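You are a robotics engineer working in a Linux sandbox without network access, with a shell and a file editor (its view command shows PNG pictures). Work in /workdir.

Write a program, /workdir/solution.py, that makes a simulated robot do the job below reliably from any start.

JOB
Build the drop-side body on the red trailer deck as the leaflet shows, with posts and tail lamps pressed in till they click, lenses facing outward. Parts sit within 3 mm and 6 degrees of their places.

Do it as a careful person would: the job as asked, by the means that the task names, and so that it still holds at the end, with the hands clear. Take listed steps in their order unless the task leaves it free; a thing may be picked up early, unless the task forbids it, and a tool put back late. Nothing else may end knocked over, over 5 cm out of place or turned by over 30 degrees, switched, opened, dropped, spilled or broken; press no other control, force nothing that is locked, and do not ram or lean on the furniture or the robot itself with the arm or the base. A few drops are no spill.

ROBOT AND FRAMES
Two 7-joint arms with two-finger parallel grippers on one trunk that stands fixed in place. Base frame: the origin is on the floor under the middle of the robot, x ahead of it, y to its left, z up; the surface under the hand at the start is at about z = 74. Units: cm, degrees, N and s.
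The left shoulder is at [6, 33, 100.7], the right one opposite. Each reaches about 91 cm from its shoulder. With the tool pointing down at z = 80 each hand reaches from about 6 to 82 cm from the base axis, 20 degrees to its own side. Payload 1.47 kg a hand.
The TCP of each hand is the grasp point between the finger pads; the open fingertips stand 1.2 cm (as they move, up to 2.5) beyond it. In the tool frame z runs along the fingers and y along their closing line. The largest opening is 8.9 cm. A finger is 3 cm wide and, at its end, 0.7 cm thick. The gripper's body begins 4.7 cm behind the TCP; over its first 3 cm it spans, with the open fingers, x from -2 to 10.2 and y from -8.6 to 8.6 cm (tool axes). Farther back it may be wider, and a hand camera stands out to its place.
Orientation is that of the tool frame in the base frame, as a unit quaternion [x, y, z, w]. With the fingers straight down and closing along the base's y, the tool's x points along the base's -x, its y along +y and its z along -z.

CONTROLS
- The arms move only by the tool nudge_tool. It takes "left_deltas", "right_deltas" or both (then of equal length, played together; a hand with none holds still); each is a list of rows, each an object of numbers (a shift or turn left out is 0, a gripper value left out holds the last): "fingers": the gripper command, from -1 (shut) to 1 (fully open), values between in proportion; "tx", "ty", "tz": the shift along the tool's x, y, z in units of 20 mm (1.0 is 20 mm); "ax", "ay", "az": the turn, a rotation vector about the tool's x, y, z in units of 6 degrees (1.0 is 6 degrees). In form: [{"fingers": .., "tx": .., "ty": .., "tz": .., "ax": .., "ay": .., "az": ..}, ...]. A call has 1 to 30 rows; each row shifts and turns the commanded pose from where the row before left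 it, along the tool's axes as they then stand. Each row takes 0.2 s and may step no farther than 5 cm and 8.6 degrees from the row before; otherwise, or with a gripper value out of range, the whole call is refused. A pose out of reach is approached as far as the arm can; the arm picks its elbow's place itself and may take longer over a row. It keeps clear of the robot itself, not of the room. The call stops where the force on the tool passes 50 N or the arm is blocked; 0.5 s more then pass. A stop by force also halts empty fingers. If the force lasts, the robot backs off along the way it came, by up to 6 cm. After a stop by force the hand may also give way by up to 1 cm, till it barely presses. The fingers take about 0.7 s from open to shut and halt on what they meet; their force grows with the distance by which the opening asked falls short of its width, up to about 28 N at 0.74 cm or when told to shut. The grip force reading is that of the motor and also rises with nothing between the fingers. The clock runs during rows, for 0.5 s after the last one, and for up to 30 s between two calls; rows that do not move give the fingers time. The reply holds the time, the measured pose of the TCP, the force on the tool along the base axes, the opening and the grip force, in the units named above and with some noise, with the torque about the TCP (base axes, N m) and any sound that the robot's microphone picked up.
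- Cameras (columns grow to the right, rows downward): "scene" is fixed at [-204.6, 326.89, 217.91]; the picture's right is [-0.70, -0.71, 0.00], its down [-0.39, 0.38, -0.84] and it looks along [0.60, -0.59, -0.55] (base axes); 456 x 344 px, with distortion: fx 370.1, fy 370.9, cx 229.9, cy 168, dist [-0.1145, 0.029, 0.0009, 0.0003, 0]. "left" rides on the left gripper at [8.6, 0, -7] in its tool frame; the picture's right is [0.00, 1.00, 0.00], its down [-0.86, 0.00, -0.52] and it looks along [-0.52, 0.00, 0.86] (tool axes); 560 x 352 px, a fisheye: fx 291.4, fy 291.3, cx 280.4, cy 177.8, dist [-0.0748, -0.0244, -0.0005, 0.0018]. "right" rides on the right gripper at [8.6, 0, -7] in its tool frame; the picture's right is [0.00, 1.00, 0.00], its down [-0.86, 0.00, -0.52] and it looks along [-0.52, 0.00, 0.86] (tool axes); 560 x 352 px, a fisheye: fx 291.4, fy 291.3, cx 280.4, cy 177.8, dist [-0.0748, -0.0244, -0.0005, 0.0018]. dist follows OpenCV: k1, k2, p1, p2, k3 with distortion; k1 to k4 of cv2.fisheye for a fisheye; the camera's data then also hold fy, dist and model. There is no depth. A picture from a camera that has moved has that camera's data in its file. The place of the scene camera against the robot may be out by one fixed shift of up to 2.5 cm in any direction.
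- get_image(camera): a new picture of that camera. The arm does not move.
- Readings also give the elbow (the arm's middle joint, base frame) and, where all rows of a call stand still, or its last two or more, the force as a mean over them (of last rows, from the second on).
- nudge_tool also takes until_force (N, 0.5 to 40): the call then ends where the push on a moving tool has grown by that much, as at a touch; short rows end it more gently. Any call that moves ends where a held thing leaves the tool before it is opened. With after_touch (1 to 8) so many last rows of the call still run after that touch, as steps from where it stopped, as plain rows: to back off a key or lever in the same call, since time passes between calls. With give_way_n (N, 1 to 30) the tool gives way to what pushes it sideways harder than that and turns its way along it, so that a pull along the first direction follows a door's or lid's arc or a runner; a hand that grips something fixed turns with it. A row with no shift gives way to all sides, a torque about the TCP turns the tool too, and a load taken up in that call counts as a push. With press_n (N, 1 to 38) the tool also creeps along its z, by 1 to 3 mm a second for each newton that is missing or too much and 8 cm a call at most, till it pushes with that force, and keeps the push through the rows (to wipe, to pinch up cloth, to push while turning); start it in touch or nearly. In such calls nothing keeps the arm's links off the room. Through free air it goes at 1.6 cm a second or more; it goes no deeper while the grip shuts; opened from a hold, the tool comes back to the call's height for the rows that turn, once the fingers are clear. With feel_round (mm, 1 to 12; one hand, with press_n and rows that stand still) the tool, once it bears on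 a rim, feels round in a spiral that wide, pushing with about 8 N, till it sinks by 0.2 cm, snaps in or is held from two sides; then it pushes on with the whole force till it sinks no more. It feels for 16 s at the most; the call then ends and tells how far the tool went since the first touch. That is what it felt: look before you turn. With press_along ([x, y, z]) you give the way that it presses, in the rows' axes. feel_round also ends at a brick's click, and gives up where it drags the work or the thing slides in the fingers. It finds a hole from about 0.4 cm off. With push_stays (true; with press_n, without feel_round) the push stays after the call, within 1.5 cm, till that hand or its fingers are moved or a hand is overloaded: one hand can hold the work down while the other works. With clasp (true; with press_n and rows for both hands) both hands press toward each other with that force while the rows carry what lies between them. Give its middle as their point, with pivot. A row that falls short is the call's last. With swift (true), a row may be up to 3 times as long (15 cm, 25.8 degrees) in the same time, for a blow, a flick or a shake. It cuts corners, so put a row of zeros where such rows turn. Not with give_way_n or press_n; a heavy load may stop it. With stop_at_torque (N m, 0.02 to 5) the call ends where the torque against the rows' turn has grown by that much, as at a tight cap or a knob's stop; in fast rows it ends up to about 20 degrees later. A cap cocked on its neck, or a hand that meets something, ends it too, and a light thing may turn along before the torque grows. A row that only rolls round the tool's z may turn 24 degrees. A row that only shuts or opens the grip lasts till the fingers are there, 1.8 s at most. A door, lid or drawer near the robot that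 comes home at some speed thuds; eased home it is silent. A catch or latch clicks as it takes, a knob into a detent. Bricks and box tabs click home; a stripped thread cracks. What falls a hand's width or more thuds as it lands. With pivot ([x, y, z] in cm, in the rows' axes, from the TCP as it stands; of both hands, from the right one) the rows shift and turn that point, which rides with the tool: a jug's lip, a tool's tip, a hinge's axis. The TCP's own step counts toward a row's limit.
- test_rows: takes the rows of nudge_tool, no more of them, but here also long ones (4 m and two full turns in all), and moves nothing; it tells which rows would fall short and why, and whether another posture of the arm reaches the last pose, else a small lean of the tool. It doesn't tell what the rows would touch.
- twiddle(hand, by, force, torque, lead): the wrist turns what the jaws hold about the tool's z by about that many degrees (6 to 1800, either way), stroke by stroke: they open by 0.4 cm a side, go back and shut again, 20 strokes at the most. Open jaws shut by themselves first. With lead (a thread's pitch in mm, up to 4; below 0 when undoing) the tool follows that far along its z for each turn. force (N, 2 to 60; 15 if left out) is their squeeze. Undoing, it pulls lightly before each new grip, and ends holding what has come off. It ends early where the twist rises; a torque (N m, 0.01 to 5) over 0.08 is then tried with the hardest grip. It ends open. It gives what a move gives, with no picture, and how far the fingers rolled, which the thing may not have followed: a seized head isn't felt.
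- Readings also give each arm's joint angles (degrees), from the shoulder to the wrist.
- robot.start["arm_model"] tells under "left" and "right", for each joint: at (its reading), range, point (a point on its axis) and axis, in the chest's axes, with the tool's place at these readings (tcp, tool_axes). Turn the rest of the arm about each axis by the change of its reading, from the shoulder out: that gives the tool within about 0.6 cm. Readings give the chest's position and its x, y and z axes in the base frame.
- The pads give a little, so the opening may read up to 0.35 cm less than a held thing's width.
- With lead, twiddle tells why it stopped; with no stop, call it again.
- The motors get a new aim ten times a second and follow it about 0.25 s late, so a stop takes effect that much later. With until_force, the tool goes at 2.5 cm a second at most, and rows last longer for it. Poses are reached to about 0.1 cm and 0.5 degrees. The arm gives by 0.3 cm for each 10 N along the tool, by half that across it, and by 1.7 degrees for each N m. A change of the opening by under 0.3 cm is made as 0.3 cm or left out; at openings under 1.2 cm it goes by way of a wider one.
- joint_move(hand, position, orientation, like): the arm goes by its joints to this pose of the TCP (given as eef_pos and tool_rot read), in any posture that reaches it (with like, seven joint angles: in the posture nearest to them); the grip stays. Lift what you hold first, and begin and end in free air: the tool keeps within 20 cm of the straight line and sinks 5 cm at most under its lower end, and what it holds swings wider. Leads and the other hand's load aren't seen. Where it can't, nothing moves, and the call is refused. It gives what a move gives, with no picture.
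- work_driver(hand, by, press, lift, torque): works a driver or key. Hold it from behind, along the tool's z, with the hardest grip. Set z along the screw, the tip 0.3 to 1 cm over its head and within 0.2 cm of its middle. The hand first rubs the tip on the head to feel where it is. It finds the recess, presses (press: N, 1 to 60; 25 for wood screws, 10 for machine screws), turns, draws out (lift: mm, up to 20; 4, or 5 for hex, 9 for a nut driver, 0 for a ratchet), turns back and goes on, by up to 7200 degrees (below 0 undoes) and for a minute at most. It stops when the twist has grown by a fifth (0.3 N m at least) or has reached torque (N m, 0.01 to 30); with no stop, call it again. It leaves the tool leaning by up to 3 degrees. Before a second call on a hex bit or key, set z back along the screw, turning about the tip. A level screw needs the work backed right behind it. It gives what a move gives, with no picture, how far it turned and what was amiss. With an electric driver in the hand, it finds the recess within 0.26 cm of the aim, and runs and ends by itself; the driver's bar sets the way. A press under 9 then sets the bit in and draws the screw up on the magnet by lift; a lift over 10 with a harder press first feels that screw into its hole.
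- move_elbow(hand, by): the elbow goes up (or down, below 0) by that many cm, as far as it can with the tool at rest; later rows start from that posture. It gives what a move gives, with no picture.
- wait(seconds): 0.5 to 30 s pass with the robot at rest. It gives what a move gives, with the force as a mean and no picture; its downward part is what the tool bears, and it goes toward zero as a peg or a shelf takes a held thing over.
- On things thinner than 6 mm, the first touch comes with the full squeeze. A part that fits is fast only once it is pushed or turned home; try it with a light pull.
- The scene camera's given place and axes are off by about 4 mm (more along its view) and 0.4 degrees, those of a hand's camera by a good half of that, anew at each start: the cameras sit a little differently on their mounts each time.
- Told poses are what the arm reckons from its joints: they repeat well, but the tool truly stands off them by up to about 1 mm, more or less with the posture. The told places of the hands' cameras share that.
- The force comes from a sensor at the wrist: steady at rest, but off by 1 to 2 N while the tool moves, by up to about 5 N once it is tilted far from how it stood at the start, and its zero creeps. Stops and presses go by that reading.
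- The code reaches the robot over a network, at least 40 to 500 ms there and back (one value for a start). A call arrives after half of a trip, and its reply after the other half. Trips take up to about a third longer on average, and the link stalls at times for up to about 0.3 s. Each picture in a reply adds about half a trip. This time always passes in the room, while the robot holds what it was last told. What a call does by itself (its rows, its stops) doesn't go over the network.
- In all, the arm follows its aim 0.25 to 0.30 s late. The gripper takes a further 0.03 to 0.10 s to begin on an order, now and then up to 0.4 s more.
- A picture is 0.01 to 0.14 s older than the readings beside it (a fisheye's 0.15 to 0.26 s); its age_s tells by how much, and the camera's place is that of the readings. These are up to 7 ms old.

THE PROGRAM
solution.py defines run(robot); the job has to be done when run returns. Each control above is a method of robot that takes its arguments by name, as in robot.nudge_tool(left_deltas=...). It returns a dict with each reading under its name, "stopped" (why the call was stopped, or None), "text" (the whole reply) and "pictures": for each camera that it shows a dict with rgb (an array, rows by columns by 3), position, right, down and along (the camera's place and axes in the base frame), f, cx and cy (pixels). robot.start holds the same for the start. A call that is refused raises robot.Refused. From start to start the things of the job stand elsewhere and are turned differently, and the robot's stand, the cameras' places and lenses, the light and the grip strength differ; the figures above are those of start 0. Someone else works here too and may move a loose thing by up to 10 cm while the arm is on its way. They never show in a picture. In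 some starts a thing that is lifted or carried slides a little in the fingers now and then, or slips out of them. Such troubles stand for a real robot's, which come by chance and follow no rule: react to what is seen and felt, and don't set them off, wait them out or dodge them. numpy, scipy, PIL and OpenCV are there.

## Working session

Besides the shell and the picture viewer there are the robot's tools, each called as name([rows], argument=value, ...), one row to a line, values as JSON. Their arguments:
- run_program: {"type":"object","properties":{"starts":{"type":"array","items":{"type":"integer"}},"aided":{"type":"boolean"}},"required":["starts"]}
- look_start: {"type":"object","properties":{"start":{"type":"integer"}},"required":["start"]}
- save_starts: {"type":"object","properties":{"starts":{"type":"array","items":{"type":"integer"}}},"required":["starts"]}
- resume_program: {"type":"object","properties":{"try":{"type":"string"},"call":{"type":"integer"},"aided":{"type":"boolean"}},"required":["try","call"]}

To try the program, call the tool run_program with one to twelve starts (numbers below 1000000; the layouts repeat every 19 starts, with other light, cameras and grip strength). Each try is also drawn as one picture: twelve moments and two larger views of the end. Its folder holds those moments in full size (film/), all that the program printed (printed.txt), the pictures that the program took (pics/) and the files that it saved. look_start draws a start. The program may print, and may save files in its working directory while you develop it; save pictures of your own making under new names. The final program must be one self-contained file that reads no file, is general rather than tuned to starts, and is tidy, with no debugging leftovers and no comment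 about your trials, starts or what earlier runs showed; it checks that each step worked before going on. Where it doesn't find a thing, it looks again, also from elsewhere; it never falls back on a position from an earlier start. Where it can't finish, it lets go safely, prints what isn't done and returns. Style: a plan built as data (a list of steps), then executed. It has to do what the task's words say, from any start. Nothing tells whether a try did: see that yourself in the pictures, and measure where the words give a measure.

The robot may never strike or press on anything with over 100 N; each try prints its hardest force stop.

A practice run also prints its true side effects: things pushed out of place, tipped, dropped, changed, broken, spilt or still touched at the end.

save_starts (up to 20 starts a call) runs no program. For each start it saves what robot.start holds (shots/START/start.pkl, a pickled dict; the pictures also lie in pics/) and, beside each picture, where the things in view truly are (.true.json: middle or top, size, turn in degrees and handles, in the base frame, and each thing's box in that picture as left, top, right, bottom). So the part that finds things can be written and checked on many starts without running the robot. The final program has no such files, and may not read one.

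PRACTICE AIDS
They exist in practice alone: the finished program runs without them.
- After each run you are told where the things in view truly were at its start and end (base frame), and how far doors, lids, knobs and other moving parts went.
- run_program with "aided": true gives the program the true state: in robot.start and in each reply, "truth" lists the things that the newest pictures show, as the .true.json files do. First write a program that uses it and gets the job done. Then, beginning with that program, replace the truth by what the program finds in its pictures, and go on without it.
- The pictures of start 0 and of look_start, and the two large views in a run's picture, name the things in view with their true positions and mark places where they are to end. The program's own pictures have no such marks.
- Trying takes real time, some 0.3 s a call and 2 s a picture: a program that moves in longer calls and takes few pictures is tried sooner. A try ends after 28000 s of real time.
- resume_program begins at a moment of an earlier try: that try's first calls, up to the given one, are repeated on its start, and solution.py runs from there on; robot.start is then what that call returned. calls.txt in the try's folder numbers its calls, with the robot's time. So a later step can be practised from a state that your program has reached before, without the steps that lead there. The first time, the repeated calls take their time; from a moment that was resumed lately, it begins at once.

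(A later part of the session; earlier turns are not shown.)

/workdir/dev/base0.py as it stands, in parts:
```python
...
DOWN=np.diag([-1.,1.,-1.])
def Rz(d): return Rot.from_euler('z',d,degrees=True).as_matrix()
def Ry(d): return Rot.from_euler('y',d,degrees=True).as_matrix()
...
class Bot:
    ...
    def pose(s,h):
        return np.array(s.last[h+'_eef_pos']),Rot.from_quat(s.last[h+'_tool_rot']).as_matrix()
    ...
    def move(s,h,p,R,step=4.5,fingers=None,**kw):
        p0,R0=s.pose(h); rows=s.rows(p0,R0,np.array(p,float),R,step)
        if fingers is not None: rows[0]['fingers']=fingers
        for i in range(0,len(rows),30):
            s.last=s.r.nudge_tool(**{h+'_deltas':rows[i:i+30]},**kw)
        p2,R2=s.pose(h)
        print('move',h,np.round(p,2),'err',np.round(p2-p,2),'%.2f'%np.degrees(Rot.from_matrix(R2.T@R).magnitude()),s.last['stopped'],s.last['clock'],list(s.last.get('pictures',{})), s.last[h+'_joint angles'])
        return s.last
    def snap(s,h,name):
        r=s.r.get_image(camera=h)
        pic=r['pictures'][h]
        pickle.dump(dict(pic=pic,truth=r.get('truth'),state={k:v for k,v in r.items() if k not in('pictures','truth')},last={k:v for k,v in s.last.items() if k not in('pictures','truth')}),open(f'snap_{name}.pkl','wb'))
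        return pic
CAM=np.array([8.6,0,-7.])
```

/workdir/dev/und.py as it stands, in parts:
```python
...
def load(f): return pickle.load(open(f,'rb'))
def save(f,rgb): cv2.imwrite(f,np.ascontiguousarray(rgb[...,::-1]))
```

```bash
cd /workdir; grep move runs/004_start3/printed.txt | cut -c1-220; python3 - <<'E'
import sys; sys.path.insert(0,'dev')
from und import *
def crop(n,c=(280,200),w=100,h=80,s=3):
    im=load(f'runs/004_start3/snap_{n}.pkl')['pic']['rgb']
    im=im[c[1]-h:c[1]+h,c[0]-w:c[0]+w][::-1,::-1]
    return cv2.resize(im,None,fx=s,fy=s,interpolation=cv2.INTER_CUBIC)
N=['lampA0','lampA1','lampA2','lampA3','lampA4','box0','box1','ext0','holder']
ims=[crop(n,(280,135)) for n in N]
save('v/a.png',np.vstack([np.hstack(ims[i:i+3]) for i in (0,3,6)]))
E
```

```text
move right [ 40 -35 106] err [-0.05  0.03  0.01] 0.28 None 1.6 [] [52.9, -39.3, -40.4, 126.1, -24.2, 86.0, -158.9]
move left [ 40.99  21.55 107.59] err [ 0.   -0.02  0.  ] 0.00 None 2.5 [] [70.9, -30.4, -40.1, 119.6, -19.0, 84.8, -143.4]
move left [62.8 42.2 92. ] err [-0.02  0.09 -0.01] 0.34 None 4.8 [] [123.0, -38.8, -117.2, 93.1, -35.9, 71.0, -167.1]
move left [62.8  42.2  80.12] err [0.09 0.05 0.02] 0.43 None 6.3 [] [127.1, -46.9, -126.1, 99.4, -44.7, 57.5, -161.9]
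move left [62.89 42.25 92.  ] err [-0.05  0.05 -0.04] 0.16 None 7.9 [] [123.0, -38.2, -117.6, 93.8, -35.9, 70.1, -166.9]
move left [60.85 38.82 92.  ] err [1.07 1.62 0.  ] 31.18 None 10.3 [] [120.2, -87.5, -68.7, 92.4, -86.5, 111.3, -175.1]
move left [60.85 38.82 80.12] err [ 1.03  1.79 11.69] 30.82 None 12.0 [] [121.7, -92.2, -64.4, 92.7, -91.3, 115.6, -175.6]
move left [61.88 40.61 92.  ] err [ 0.06 -0.08  0.14] 0.38 None 14.0 [] [122.0, -91.7, -64.4, 92.2, -90.9, 115.7, -175.1]
move left [56.95 38.82 92.  ] err [4.93 1.79 0.03] 91.18 None 15.7 [] [121.8, -91.9, -64.4, 92.5, -91.0, 115.7, -175.2]
move left [56.95 38.82 80.12] err [ 4.93  1.79 11.92] 91.18 None 16.6 [] [121.8, -91.8, -64.4, 92.5, -91.0, 115.7, -175.2]
move left [61.88 40.61 92.04] err [0. 0. 0.] 0.00 None 17.7 [] [121.8, -91.8, -64.4, 92.5, -91.0, 115.7, -175.2]
move left [55.   42.13 92.  ] err [ 6.87 -1.52  0.03] 150.18 None 18.6 [] [121.8, -91.8, -64.4, 92.5, -91.0, 115.7, -175.2]
move left [55.   42.13 80.12] err [ 6.88 -1.52 11.92] 150.18 None 19.6 [] [121.8, -91.8, -64.4, 92.5, -91.0, 115.7, -175.2]
move left [61.88 40.61 92.04] err [0. 0. 0.] 0.00 None 20.8 [] [121.8, -91.8, -64.4, 92.5, -91.0, 115.7, -175.2]
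move left [61.66 44.96 92.  ] err [-0.02 -0.02  0.01] 0.25 None 23.5 [] [117.9, -91.0, -65.2, 91.1, -90.6, 114.8, -106.5]
move left [61.66 44.96 80.12] err [ 0.02 -0.04  0.03] 0.21 None 24.8 [] [112.9, -98.9, -76.7, 97.8, -97.3, 104.4, -106.1]
move left [61.68 44.92 92.  ] err [-0.01  0.07 -0.03] 0.11 None 26.4 [] [117.1, -89.0, -67.2, 91.0, -88.5, 112.8, -106.2]
move left [57.57 31.19 92.  ] err [-0.07 -0.03  0.  ] 0.13 None 28.7 [] [122.9, -90.8, -66.1, 104.6, -84.5, 113.2, -146.7]
move left [57.57 31.19 81.12] err [0.   0.09 0.02] 0.18 None 30.0 [] [118.2, -98.1, -77.5, 110.8, -93.3, 104.4, -147.3]
move left [57.57 31.28 92.  ] err [-0.06 -0.14  0.01] 0.13 None 31.6 [] [122.2, -89.4, -67.1, 104.5, -83.3, 111.7, -146.8]
move left [53.12 28.36 92.  ] err [ 2.79  1.73 -0.03] 53.23 None 33.3 [] [125.5, -98.2, -60.4, 107.8, -89.0, 120.5, -175.3]
move left [53.12 28.36 81.12] err [ 2.81  1.77 10.88] 53.33 None 34.2 [] [125.5, -98.1, -60.4, 107.8, -89.0, 120.6, -175.2]
move left [55.93 30.13 92.  ] err [-0.01  0.    0.  ] 0.00 None 35.4 [] [125.5, -98.1, -60.4, 107.8, -89.0, 120.6, -175.2]
move left [69.96 37.3  92.  ] err [-0.06  0.04 -0.06] 0.43 None 37.4 [] [140.3, -89.0, -63.8, 68.2, -99.3, 115.0, -153.4]
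move left [69.96 37.3  81.16] err [ 0.06 -0.14 -0.02] 0.34 None 38.9 [] [135.7, -99.7, -69.5, 76.4, -104.8, 106.9, -152.0]
move left [70.02 37.16 92.  ] err [ 0.05  0.06 -0.01] 0.11 None 40.4 [] [140.2, -89.5, -63.2, 68.6, -99.9, 114.7, -153.3]
move left [57.69 21.   92.  ] err [-0.02 -0.06  0.08] 0.23 None 42.1 [] [139.2, -95.8, -61.5, 100.6, -90.8, 119.2, -121.9]
move left [57.69 21.   82.44] err [-0.01  0.01 -0.04] 0.34 None 43.4 [] [132.7, -98.4, -75.0, 106.6, -93.9, 107.0, -122.5]
move left [57.68 21.01 92.  ] err [ 0.03 -0.03  0.06] 0.26 None 45.0 [] [136.4, -90.2, -66.4, 100.6, -85.5, 113.3, -122.2]
move left [69.37 20.4  92.  ] err [-0.03  0.12  0.01] 0.54 None 46.3 [] [154.4, -84.4, -70.6, 66.2, -92.2, 110.0, -138.4]
move left [69.37 20.4  89.65] err [ 0.01 -0.05 -0.01] 0.53 None 47.2 [] [153.3, -86.2, -72.3, 68.9, -93.3, 107.9, -137.9]
move left [68.   19.03 89.65] err [ 0.81  0.78 -0.05] 51.32 None 49.4 [] [152.5, -86.2, -72.7, 70.9, -92.4, 107.5, -175.1]
move left [68.81 19.81 92.  ] err [-0.04  0.01 -1.58] 0.04 None 50.6 [] [152.2, -83.1, -75.7, 70.1, -88.5, 105.7, -175.2]
move left [68.   15.17 92.  ] err [ 0.77  4.64 -1.57] 54.86 None 51.6 [] [152.2, -83.1, -75.6, 70.1, -88.5, 105.7, -175.2]
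move left [68.   15.17 90.48] err [ 0.77  4.64 -0.05] 54.86 None 52.5 [] [152.2, -83.1, -75.6, 70.1, -88.5, 105.7, -175.2]
move left [68.77 19.81 92.  ] err [ 0.03  0.18 -0.67] 0.16 None 53.7 [] [152.4, -82.2, -75.3, 69.3, -87.9, 106.3, -175.5]
move left [65.06 19.88 92.  ] err [ 3.74  0.09 -0.65] 131.54 None 54.6 [] [152.4, -82.2, -75.3, 69.3, -87.9, 106.3, -175.5]
move left [65.06 19.88 91.19] err [3.74 0.09 0.16] 131.54 None 55.5 [] [152.4, -82.2, -75.3, 69.3, -87.9, 106.3, -175.5]
move left [68.8  19.97 92.  ] err [-0.03  0.01 -0.03] 0.11 None 56.7 [] [153.0, -82.9, -73.1, 68.8, -89.6, 108.0, -175.6]
move left [45.5  11.19 92.  ] err [22.93  8.68 -0.03] 51.36 None 57.6 [] [152.9, -84.4, -71.0, 70.0, -91.4, 109.5, -175.0]
move left [45.5  11.19 85.92] err [20.68  8.06  5.41] 47.08 None 58.5 [] [150.6, -89.4, -66.4, 77.9, -94.8, 112.9, -175.3]
move left [66.18 19.25 92.  ] err [-0.01 -0.01 -0.04] 0.30 None 59.7 [] [150.6, -87.4, -67.7, 77.0, -92.7, 112.2, -175.4]
move left [45.5   8.65 92.  ] err [2.034e+01 1.053e+01 2.000e-02] 50.53 None 60.6 [] [150.1, -87.6, -67.6, 78.1, -92.5, 112.3, -175.4]
move left [45.5   8.65 84.48] err [19.82 10.35  7.22] 49.37 None 61.5 [] [149.7, -87.8, -67.9, 79.3, -92.1, 112.5, -175.5]
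move left [65.32 19.   92.  ] err [0.   0.   0.04] 0.16 None 62.7 [] [149.9, -87.4, -67.8, 78.9, -91.9, 112.7, -175.5]
move left [45.5  15.99 92.  ] err [19.46  3.09 -0.08] 49.41 None 63.6 [] [149.1, -87.7, -67.7, 80.2, -91.7, 112.6, -175.4]
move left [45.5  15.99 84.39] err [19.02  3.11  7.35] 48.58 None 64.6 [] [147.9, -88.4, -67.5, 82.0, -91.3, 112.3, -175.3]
move left [ 40  40 108] err [-0.05  0.06 -0.13] 0.32 None 68.2 [] [106.2, -87.9, -38.4, 114.7, -60.1, 134.1, -126.1]
move right [ 40.03 -34.96 106.  ] err [0. 0. 0.] 0.00 None 69.1 [] [53.0, -39.0, -40.4, 126.0, -24.2, 86.0, -158.8]
move right [ 77.81 -40.    94.  ] err [-2.58  0.21  0.84] 0.11 None 72.0 [] [164.0, -66.5, -125.4, 24.3, -49.1, 98.3, -176.1]
move right [ 77.81 -40.    87.92] err [-1.46  0.24  3.39] 0.36 None 73.3 [] [164.9, -70.2, -125.9, 23.0, -50.0, 95.2, -176.5]
move right [ 76.35 -39.76  94.  ] err [-0.2   0.   -1.87] 0.00 None 74.5 [] [164.9, -69.5, -125.8, 23.0, -49.8, 95.9, -176.4]
move right [ 81.03 -40.    94.  ] err [-4.89  0.34 -1.82] 25.34 None 75.4 [] [164.3, -69.1, -125.4, 24.3, -50.0, 95.7, -175.9]
move right [ 81.03 -40.    87.98] err [-4.92  0.38  4.17] 25.23 None 76.7 [] [164.7, -69.6, -124.4, 23.1, -51.1, 96.3, -176.1]
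move right [ 76.11 -39.62  94.  ] err [-0.16 -0.06 -0.94] 0.16 None 77.9 [] [164.7, -69.0, -123.8, 22.8, -51.5, 97.1, -176.1]
move right [ 73.01 -40.    94.  ] err [ 1.32  0.61 -0.26] 7.86 stopped in row 3 (right hand): the arm was blocked (forearm on something outside); the commanded pose is now the measured one 79.4 [] [132.7, -67.7, -94.1, 7
move right [ 73.01 -40.    86.39] err [1.24 2.98 6.74] 6.52 stopped in row 2 (right hand): the arm was blocked; the commanded pose is now the measured one 81.2 [] [132.4, -67.7, -94.1, 75.3, -74.2, 79.9, -153.6]
move right [ 74.25 -37.02  94.  ] err [-0.05  0.06 -0.02] 0.11 None 82.5 [] [132.6, -67.1, -93.7, 74.7, -73.6, 80.6, -153.9]
move right [ 54.25 -43.05  94.  ] err [18.43  6.02  0.  ] 21.51 stopped in row 2 (right hand): the arm was blocked (forearm on something outside); the commanded pose is now the measured one 83.5 [] [130.0, -66.4, -92.7, 
move right [ 54.25 -43.05  89.78] err [17.23  8.54  3.92] 19.34 stopped in row 2 (right hand): the arm was blocked (forearm on something outside); the commanded pose is now the measured one 85.4 [] [129.6, -66.1, -92.0, 
move right [ 71.48 -34.51  94.  ] err [-0.03  0.03  0.03] 0.16 None 86.6 [] [129.7, -65.9, -91.7, 81.5, -71.8, 81.4, -154.3]
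move right [ 46.82 -45.9   94.  ] err [23.71 11.25  0.07] 19.26 stopped in row 2 (right hand): the arm was blocked (forearm on something outside); the commanded pose is now the measured one 87.6 [] [127.2, -65.6, -90.9, 
move right [ 46.82 -45.9   88.42] err [23.11 12.01  5.48] 18.43 stopped in row 2 (right hand): the arm was blocked; the commanded pose is now the measured one 88.6 [] [126.5, -65.5, -90.4, 86.8, -71.8, 80.3, -154.2]
move right [ 69.93 -33.89  94.  ] err [ 0.06 -0.1   0.01] 0.11 None 89.7 [] [126.5, -65.4, -90.4, 86.5, -71.7, 80.4, -154.3]
move right [ 57.22 -41.91  94.  ] err [ 9.9   7.82 -0.34] 27.52 stopped in row 3 (right hand): the arm was blocked (forearm on something outside); the commanded pose is now the measured one 90.9 [] [125.9, -64.6, -89.7, 
move right [ 57.22 -41.91  90.48] err [7.62 7.43 2.26] 21.26 stopped in row 3 (right hand): the arm was blocked (forearm on something outside); the commanded pose is now the measured one 92.0 [] [126.0, -64.4, -90.2, 87.
move right [ 64.84 -34.48  94.  ] err [ 0.01 -0.3  -0.02] 0.27 None 93.2 [] [126.2, -63.5, -89.6, 85.7, -64.4, 92.1, -162.4]
move right [ 51.81 -42.52  94.  ] err [11.57  9.98  0.34] 84.77 stopped in row 3 (right hand): the arm was blocked (forearm on something outside); the commanded pose is now the measured one 95.3 [] [125.0, -63.6, -87.0, 
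move right [ 51.81 -42.52  91.65] err [10.55  9.65  2.63] 77.91 stopped in row 3 (right hand): the arm was blocked; the commanded pose is now the measured one 96.4 [] [123.1, -68.9, -81.6, 92.8, -69.6, 96.2, -174.5]
move right [ 62.36 -32.87  94.28] err [ 0.06 -0.05  0.  ] 0.11 None 97.7 [] [123.2, -68.8, -81.7, 92.7, -69.6, 96.2, -174.5]
move right [ 44.1  -20.19  94.  ] err [ 16.91 -11.73   0.26] 50.46 stopped in row 2 (right hand): the arm was blocked; the commanded pose is now the measured one 98.7 [] [122.5, -73.2, -77.2, 96.1, -73.1, 99.8, -175.6]
move right [ 44.1  -20.19  85.92] err [ 16.64 -11.31   8.54] 49.24 stopped in row 2 (right hand): the arm was blocked; the commanded pose is now the measured one 99.7 [] [122.9, -75.1, -75.3, 96.8, -74.7, 101.5, -175.7]
move right [ 60.74 -31.5   94.46] err [ 0.01 -0.03 -0.02] 0.11 None 100.9 [] [122.9, -75.1, -75.3, 96.8, -74.8, 101.5, -175.6]
move right [ 44.19 -17.65  94.  ] err [ 16.46 -13.74   0.63] 52.39 stopped in row 2 (right hand): the arm was blocked (forearm on something outside); the commanded pose is now the measured one 101.8 [] [123.2, -76.2, -74
move right [ 44.19 -17.65  84.48] err [ 15.96 -12.2    9.88] 50.46 stopped in row 2 (right hand): the arm was blocked; the commanded pose is now the measured one 103.7 [] [125.8, -80.3, -71.1, 98.0, -79.6, 106.9, -174.6]
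move right [ 60.15 -29.85  94.36] err [0.   0.01 0.  ] 0.11 None 104.9 [] [125.7, -80.3, -71.1, 98.0, -79.6, 106.9, -174.6]
move right [ 43.88 -26.55  94.  ] err [15.57 -1.61  0.3 ] 48.70 stopped in row 2 (right hand): the arm was blocked; the commanded pose is now the measured one 106.7 [] [127.9, -85.1, -67.3, 99.7, -83.0, 110.6, -173.9]
move right [ 43.88 -26.55  85.64] err [14.28 -1.48  7.76] 44.94 stopped in row 2 (right hand): the arm was blocked; the commanded pose is now the measured one 107.9 [] [129.7, -97.2, -59.1, 104.2, -91.2, 119.0, -175.3]
move right [ 58.16 -28.03  94.  ] err [ 0.07 -0.07 -0.06] 0.15 None 109.1 [] [130.0, -96.4, -58.8, 103.6, -90.6, 119.2, -175.2]
move right [30.13 -5.   94.  ] err [ 26.63 -21.42  -0.15] 49.15 stopped in row 2 (right hand): the arm was blocked; the commanded pose is now the measured one 111.0 [] [132.4, -101.5, -55.0, 107.7, -94.1, 123.4, -170.4]
move right [30.13 -5.   85.42] err [ 25.12 -19.96   8.02] 46.51 stopped in row 2 (right hand): the arm was blocked (upper arm on something outside); the commanded pose is now the measured one 112.2 [] [130.2, -100.8, -57
move right [49.21 -5.   98.01] err [ 0.06 -0.02  0.06] 0.37 None 114.6 [] [168.1, -84.6, -62.4, 70.3, -66.9, 128.0, -105.9]
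```

View /workdir/v/a.png

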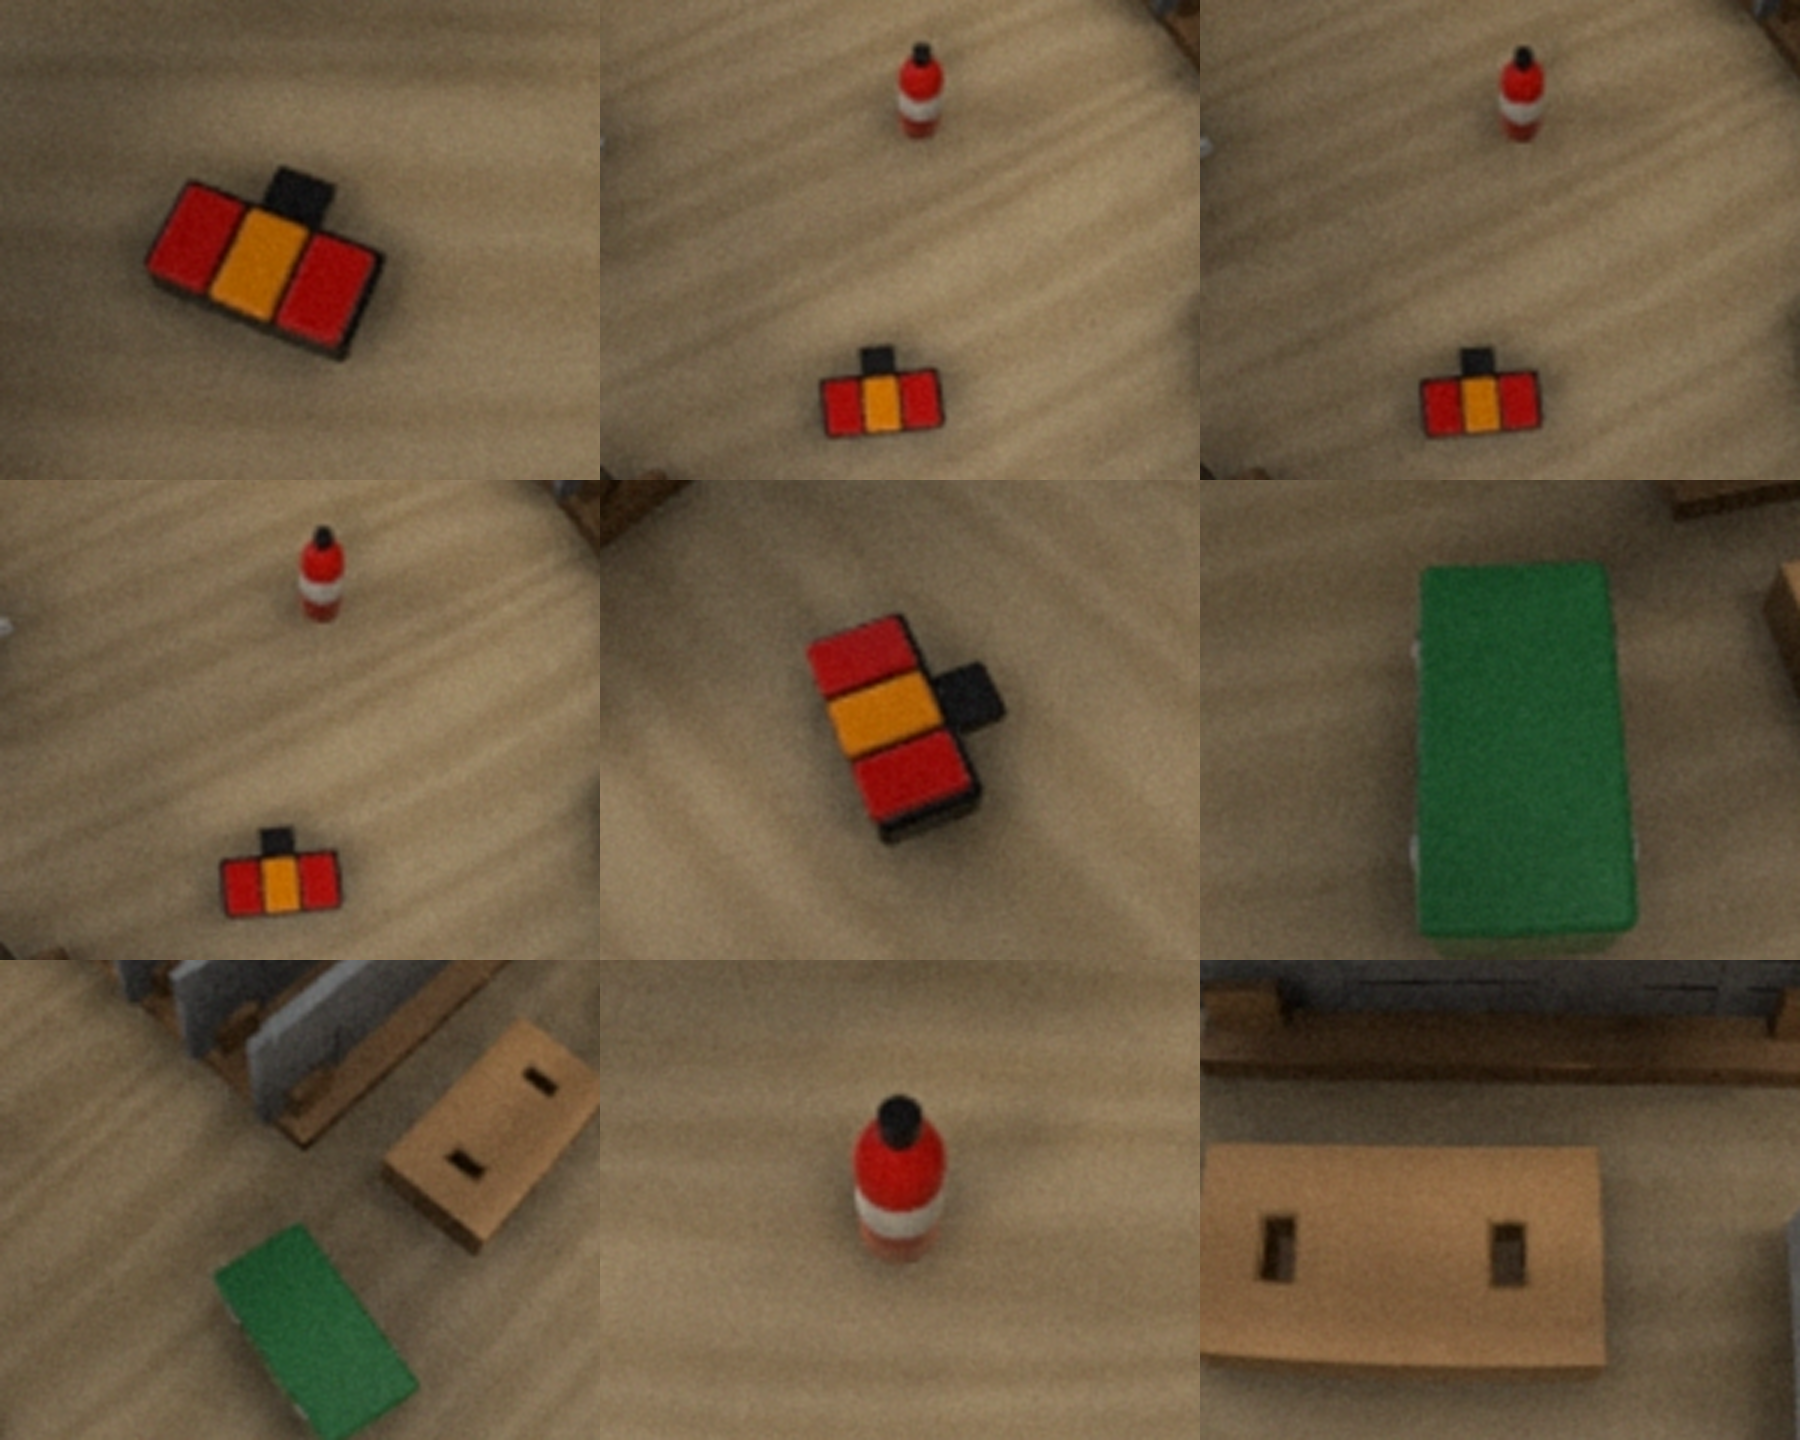

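```bash
cd /workdir; cat > dev/kin0.py <<'E'
def rodr(a,th):
    K=np.array([[0,-a[2],a[1]],[a[2],0,-a[0]],[-a[1],a[0],0]])
    return np.eye(3)+np.sin(th)*K+(1-np.cos(th))*(K@K)
class Kin:
    def __init__(s,start,h):
        m=start['arm_model'][h]; C=np.array(start['chest axes']).T; c=np.array(start['chest position'])
        s.at=np.array(m['at']); s.lim=np.array(m['range']); s.pt=np.array(m['point'])@C.T+c
        ax=np.array(m['axis'])@C.T; s.ax=ax/np.linalg.norm(ax,axis=1)[:,None]
        s.tcp=C@m['tcp']+c; s.R=Rot.from_matrix(C@np.array(m['tool_axes']).T).as_matrix(); s.h=h
    def fk(s,q):
        R=np.eye(3); t=np.zeros(3); P=np.zeros((7,3)); A=np.zeros((7,3))
        for i in range(7):
            P[i]=R@s.pt[i]+t; A[i]=R@s.ax[i]
            Ri=rodr(s.ax[i],np.radians(q[i]-s.at[i])); t=R@(s.pt[i]-Ri@s.pt[i])+t; R=R@Ri
        return R@s.tcp+t,R@s.R,P,A
    def ik(s,p,R,q0,fix=2,it=60):
        q=np.array(q0,float); free=[i for i in range(7) if i!=fix]
        for _ in range(it):
            pc,Rc,P,A=s.fk(q)
            e=np.r_[p-pc,30*Rot.from_matrix(R@Rc.T).as_rotvec()]
            if np.linalg.norm(e)<0.01: 
                q[[0,2,4,6]]=(q[[0,2,4,6]]+180)%360-180
                return q if np.all(q>=s.lim[:,0]+2) and np.all(q<=s.lim[:,1]-2) else None
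            J=np.vstack([np.cross(A,pc-P).T,30*A.T])[:,free]
            d=np.degrees(J.T@np.linalg.solve(J@J.T+1.0*np.eye(6),e))
            q[free]+=d*min(1,25/np.abs(d).max())
            q[3]=max(q[3],24)
        return None
    def best(s,p,R):
        sg=s.ax[0][2]; az=np.degrees(np.arctan2(p[1]-s.pt[0][1],p[0]-s.pt[0][0]))*sg
        best=None
        for j3 in (0,-20,20,-40,40):
            q=s.ik(np.array(p,float),R,[az-j3,20,j3,80,0,60,0])
            if q is not None:
                c=abs(j3)+max(0,abs(q[6])-160)*3
                if best is None or c<best[0]: best=(c,q)
                if c==0: break
        return None if best is None else best[1]
def jmove(b,h,p,R):
    K=Kin(b.r.start,h); q=K.best(p,R)
    if q is None: print('no ik',h,p); return False
    t=b.last['clock']
    try: b.last=b.r.joint_move(hand=h,position=[float(x) for x in p],orientation=[float(x) for x in Rot.from_matrix(R).as_quat()],like=[float(x) for x in q])
    except b.r.Refused as e: print('refused',e); return False
    p2,R2=b.pose(h)
    print('jmove',h,np.round(p,1),'err',np.round(p2-p,2),'%.2f'%np.degrees(Rot.from_matrix(R2.T@R).magnitude()),b.last['stopped'],'%.1f s'%(b.last['clock']-t),np.round(q),np.round(b.last[h+'_joint angles']-q))
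    return True
E
python3 - <<'E'
import sys; sys.path.insert(0,'/workdir/dev')
from base0 import *
exec(open('/workdir/dev/kin0.py').read())
np.set_printoptions(precision=2,suppress=True)
for s in (0,3):
  st=pickle.load(open(f'/workdir/shots/{s}/start.pkl','rb'))
  for h in ('left','right'):
    K=Kin(st,h); p,R,P,A=K.fk(np.zeros(7)); print(h,p,R.ravel()); 
    if s==0: print(np.hstack([P,A]))
    else: print(K.fk([123.0, -38.8, -117.2, 93.1, -35.9, 71.0, -167.1])[0], K.best([60,0,85],DOWN),K.best([60,0,85],Rz(90)@DOWN))
E
```

```text
left [ -4.1   33.   188.94] [-1.  0.  0. -0. -1. -0.  0. -0.  1.]
[[  5.99  33.01 100.71   0.     0.    -1.  ]
 [  5.99  33.01 100.71  -0.     1.     0.  ]
 [  5.99  33.01 130.01  -0.     0.    -1.  ]
 [ 11.24  33.02 130.01  -0.     1.    -0.  ]
 [  3.5   33.   164.26  -0.     0.    -1.  ]
 [  3.5   33.   164.26  -0.     1.     0.  ]
 [ -4.1   33.   173.96  -0.     0.    -1.  ]]
right [ -4.09 -32.98 188.93] [-1.  0.  0. -0. -1.  0.  0.  0.  1.]
[[  6.01 -32.99 100.71   0.     0.     1.  ]
 [  6.01 -32.99 100.71  -0.     1.     0.  ]
 [  6.01 -32.99 130.02   0.     0.     1.  ]
 [ 11.26 -32.98 130.01  -0.     1.    -0.  ]
 [  3.52 -32.98 164.26   0.     0.     1.  ]
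 [  3.52 -32.98 164.26  -0.     1.    -0.  ]
 [ -4.09 -32.99 173.95   0.     0.     1.  ]]
left [ -4.13  32.98 188.94] [-1.  0. -0. -0. -1.  0. -0.  0.  1.]
[62.78 42.3  92.01] [  31.43   38.29    0.     82.34   -0.01   59.38 -148.59] [ 31.43  38.27   0.    82.36  -0.    59.37 -58.6 ]
right [ -4.11 -33.03 188.93] [-1.  0. -0. -0. -1.  0. -0.  0.  1.]
[ 62.82 -42.29  92.02] [  31.43   38.25    0.     82.4    -0.01   59.35 -148.55] [ 31.43  38.27   0.    82.37  -0.01  59.36 121.46]
```

```bash
cd /workdir; cat > dev/ex2.py <<'E'
def run(robot):
    b=Bot(robot)
    def look(h,t,dist,pitch,yaw,name,up=0,safe=98):
        R=Rz(yaw)@Ry(-pitch)@DOWN
        al=R@Ry(-31.2+up)@np.array([0,0,1.])
        c=np.array(t)-al*dist
        p=c-R@CAM
        p0,R0=b.pose(h)
        print(name,end=' ')
        if Kin(robot.start,h).best([p[0],p[1],max(p[2],safe)],R) is None: print('noik'); return
        if p0[2]<safe-1: b.move(h,[p0[0],p0[1],safe],R0)
        if not jmove(b,h,np.array([p[0],p[1],max(p[2],safe)]),R): return
        if p[2]<safe: b.move(h,p,R)
        b.snap(h,name)
    h='left'
    jmove(b,'right',[35,-40,106],DOWN)
    L=[58.9,42.2,75]
    look(h,L,13,30,-110,'lamp0',up=-5,safe=92)
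    look(h,L,13,30,-20,'lamp1',up=-5,safe=92)
    look(h,[53.8,32.2,76],15,25,-103,'box1',up=0,safe=92)
    look(h,[68,20.4,78],20,0,-90,'pan1',up=10,safe=92)
    look(h,[68,20.4,78],22,-20,-90,'pan2',up=10,safe=92)
    look(h,[68,20.4,78],22,-5,-170,'pan3',up=10,safe=92)
    look(h,[64,20.4,78],22,25,-10,'pan4',up=0,safe=92)
    look(h,[68,20.4,78],22,25,-90,'pan5',up=0,safe=92)
    look(h,[45.5,14,78],16,0,-90,'rear0',up=10,safe=92)
    look(h,[45.5,14,78],16,-20,-90,'rear1',up=10,safe=92)
    look(h,[45.5,14,78],16,25,-90,'rear2',up=0,safe=92)
    look(h,[50,14,78],12,-10,-90,'rear3',up=10,safe=92)
    look(h,[40,14,78],12,-10,-90,'rear4',up=10,safe=92)
    jmove(b,h,[35,45,108],DOWN)
    h='right'
    look(h,[73,-40,80],16,0,20,'post0',up=10,safe=92)
    look(h,[73,-40,80],16,-5,150,'post1',up=15,safe=92)
    look(h,[73,-40,80],16,25,-29,'post2',up=0,safe=92)
    look(h,[52.3,-43.8,80],18,0,21,'bow0',up=10,safe=94)
    look(h,[52.3,-43.8,80],20,30,21,'bow1',up=0,safe=94)
    look(h,[52.3,-43.8,80],20,-20,21,'bow2',up=10,safe=94)
    look(h,[52.3,-43.8,80],20,0,-69,'bow3',up=10,safe=94)
    look(h,[52.3,-43.8,80],20,30,-69,'bow4',up=0,safe=94)
    look(h,[44,-23,78],16,0,88,'front0',up=10,safe=94)
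    look(h,[44,-23,78],16,-20,88,'front1',up=10,safe=94)
    look(h,[44,-23,78],18,25,88,'front2',up=0,safe=94)
    look(h,[36,-5,77],20,25,0,'side0',up=0,safe=94)
    look(h,[45,-5,78],30,-25,0,'top0',up=5,safe=94)
    look(h,[74,-20,77],14,15,0,'pole0',up=5,safe=94)
    look(h,[74,-20,77],14,0,88,'pole1',up=5,safe=94)
E
cat dev/base0.py dev/kin0.py dev/ex2.py > solution.py
```

```text
(no output)
```

run_program(starts=[3])

```text
start 3: the program ran to its end; ended at 158 s after 105 calls; force stops 0; side effects: none; picture: runs/005_start3/film.png
truly, at the start (base frame, cm): trailer deck middle [44.8, -4.8, 76.3], turned 88.0 degrees; side panel middle [59.8, 20.6, 77.1], turned -91.0 degrees; side panel middle [63.1, 20.5, 77.1], turned -91.0 degrees; side panel middle [66.4, 20.4, 77.1], turned -91.0 degrees; side panel middle [69.7, 20.4, 77.1], turned -91.0 degrees; striped tailgate middle [73.0, 20.3, 77.1], turned -91.0 degrees; headboard middle [76.3, 20.2, 78.2], turned -91.0 degrees; roof bow middle [48.6, -45.3, 79.0], turned -69.0 degrees; roof bow middle [52.3, -43.8, 79.0], turned -69.0 degrees; roof bow middle [56.0, -42.3, 79.0], turned -69.0 degrees; ridge pole middle [74.5, -10.6, 77.4], turned -94.0 degrees; model toolbox middle [53.8, 32.2, 75.5], turned -103.0 degrees; model fire extinguisher middle [67.1, 37.3, 76.1], turned -157.0 degrees; body post middle [74.6, -34.6, 78.5], turned -119.0 degrees; body post middle [78.8, -37.0, 78.5], turned -119.0 degrees; body post middle [72.2, -38.9, 78.5], turned -119.0 degrees
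truly, at the end (base frame, cm): trailer deck middle [44.8, -4.8, 76.3], turned 88.0 degrees; side panel middle [59.8, 20.6, 77.1], turned -91.0 degrees; side panel middle [63.1, 20.5, 77.1], turned -91.0 degrees; side panel middle [66.4, 20.4, 77.1], turned -91.0 degrees; side panel middle [69.7, 20.4, 77.1], turned -91.0 degrees; striped tailgate middle [73.0, 20.3, 77.1], turned -91.0 degrees; ridge pole middle [74.5, -10.6, 77.4], turned -94.0 degrees; model toolbox middle [53.8, 32.2, 75.5], turned -103.0 degrees; body post middle [74.6, -34.6, 78.5], turned -119.0 degrees; tail lamp middle [66.7, 3.1, 74.6], turned 40.0 degrees; pole rest middle [74.5, -10.6, 75.9], turned -94.0 degrees; leaflet middle [90.5, -6.5, 87.3], turned -87.0 degrees; post block middle [74.3, -40.0, 75.0], turned -119.0 degrees; trailer wheel middle [56.5, 57.4, 79.0], turned -35.0 degrees; panel comb middle [68.1, 20.4, 75.1], turned -91.0 degrees; tail lamp block middle [54.2, 23.0, 74.8], turned -90.0 degrees
, 42.9, -73.7]
front0 move right [ 49.97 -37.73  94.  ] err [-0.01  0.04  0.06] 0.20 None 118.8 [] [3.0, -8.2, 2.4, 135.2, -37.5, 50.9, -81.9]
jmove right [ 44.1 -20.2  94. ] err [ 0.   -0.01 -0.02] 0.06 None 4.6 s [ 19. -11.   0. 133.  -0.  58. 111.] [-1. -0.  0.  0.  0. -0. -0.]
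move right [ 44.1  -20.19  85.92] err [0.04 0.04 0.03] 0.17 None 124.5 [] [17.6, -3.2, 0.9, 140.0, 0.2, 43.4, 110.4]
front1 move right [ 44.14 -20.15  94.  ] err [-0.1  -0.02 -0.1 ] 0.26 None 125.9 [] [17.3, -11.2, 1.3, 133.8, 0.4, 57.3, 110.3]
jmove right [ 44.2 -17.7  94. ] err [-0.01 -0.02  0.  ] 0.13 None 1.3 s [ 31.  -1.   0. 123. -18.  71. 130.] [-10.  -0.  10.   0.   0.  -0.  -0.]
move right [ 44.19 -17.65  84.48] err [-0.01  0.01 -0.02] 0.13 None 128.5 [] [20.4, 7.3, 9.6, 129.4, -21.9, 56.3, 136.4]
front2 move right [ 44.18 -17.64  94.  ] err [ 0.02  0.05 -0.02] 0.26 None 130.1 [] [20.5, -1.2, 10.2, 122.6, -17.5, 70.6, 130.3]
jmove right [ 43.9 -27.2  94. ] err [-0.   -0.01 -0.04] 0.18 None 2.1 s [ -4. -14.   0. 139.  29.  60.  72.] [ 0. -0. -0.  0. -0. -0.  0.]
move right [ 43.85 -27.2   85.3 ] err [-0.03 -0.01 -0.02] 0.36 None 133.2 [] [-2.5, -4.4, 0.0, 144.3, 35.7, 46.7, 63.0]
side0 move right [ 43.82 -27.21  94.  ] err [-0.05  0.05  0.  ] 0.28 None 134.6 [] [-3.8, -14.4, -0.3, 138.9, 29.1, 60.1, 72.1]
jmove right [30.1 -5.  94. ] err [-0.   -0.02 -0.04] 0.24 None 4.3 s [  59.  -27.    0.  152.  -31.   45. -101.] [-2. -0.  2.  0.  1. -0. -1.]
move right [30.13 -5.   85.42] err [-0.    0.04  0.05] 0.18 None 140.0 [] [51.0, -14.6, 4.8, 157.0, -42.2, 29.7, -88.6]
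top0 move right [30.13 -4.96 94.  ] err [-0.01 -0.03 -0.01] 0.38 None 141.6 [] [58.3, -26.6, 0.7, 151.9, -30.1, 45.3, -101.2]
jmove right [49.2 -5.  98. ] err [0.01 0.   0.03] 0.24 None 2.3 s [  27.   28.    0.   76.   11.   98. -153.] [-2.  0.  2. -0. -1. -0.  0.]
pole0 jmove right [ 74.9 -20.   94. ] err [-0.03 -0.01 -0.09] 0.39 None 2.1 s [  -2.   38.   20.   74.  -19.   56. -159.] [-0.  0.  1. -0. -0.  0.  0.]
move right [ 74.9 -20.   83. ] err [ 0.15 -0.02  0.14] 0.48 None 148.0 [] [-2.1, 45.3, 18.2, 80.7, -23.1, 42.2, -155.5]
pole1 move right [ 75.05 -20.02  94.  ] err [-0.05  0.01 -0.03] 0.11 None 149.6 [] [-3.0, 38.5, 21.3, 74.0, -19.9, 55.6, -158.6]
jmove right [ 74.1 -17.6  94. ] err [-0.   -0.02  0.03] 0.32 None 6.8 s [ 13.  60.   0.  30.  -0.  90. 105.] [ 1.  1. -2. -2.  2.  1. -1.]
move right [ 74.08 -17.58  82.56] err [ 0.04  0.05 -0.  ] 0.31 None 157.8 [] [14.2, 57.2, -2.8, 53.7, 2.6, 69.1, 104.0]
```

```bash
cd /workdir; grep -E "noik|refus|stopped" runs/005_start3/printed.txt | cut -c1-200; cat >> dev/und.py <<'E'
def sheet(run,N,out,cols=2,s=1.7,box=None,gain=1.0):
    ims=[]
    for n in N:
        try: im=load(f'{run}/snap_{n}.pkl')['pic']['rgb']
        except FileNotFoundError: continue
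        if box: im=im[box[1]:box[3],box[0]:box[2]]
        im=np.clip(im[::-1,::-1]*gain,0,255).astype(np.uint8)
        im=cv2.resize(im,None,fx=s,fy=s,interpolation=cv2.INTER_CUBIC)
        cv2.putText(im,n,(5,18),0,0.6,(255,255,0),1); ims.append(im)
    while len(ims)%cols: ims.append(ims[0]*0)
    save(out,np.vstack([np.hstack(ims[i:i+cols]) for i in range(0,len(ims),cols)]))
E
python3 - <<'E'
import sys; sys.path.insert(0,'dev')
from und import *
r='runs/005_start3'
sheet(r,['post0','post1','post2','lamp0','lamp1','box1'],'v/a.png',3,2.6,(160,60,400,270),1.3)
sheet(r,['bow0','bow1','bow2','bow3','bow4','pole0'],'v/b.png',2,2.1,(70,30,490,280),1.3)
E
```

```text
pan4 noik
```

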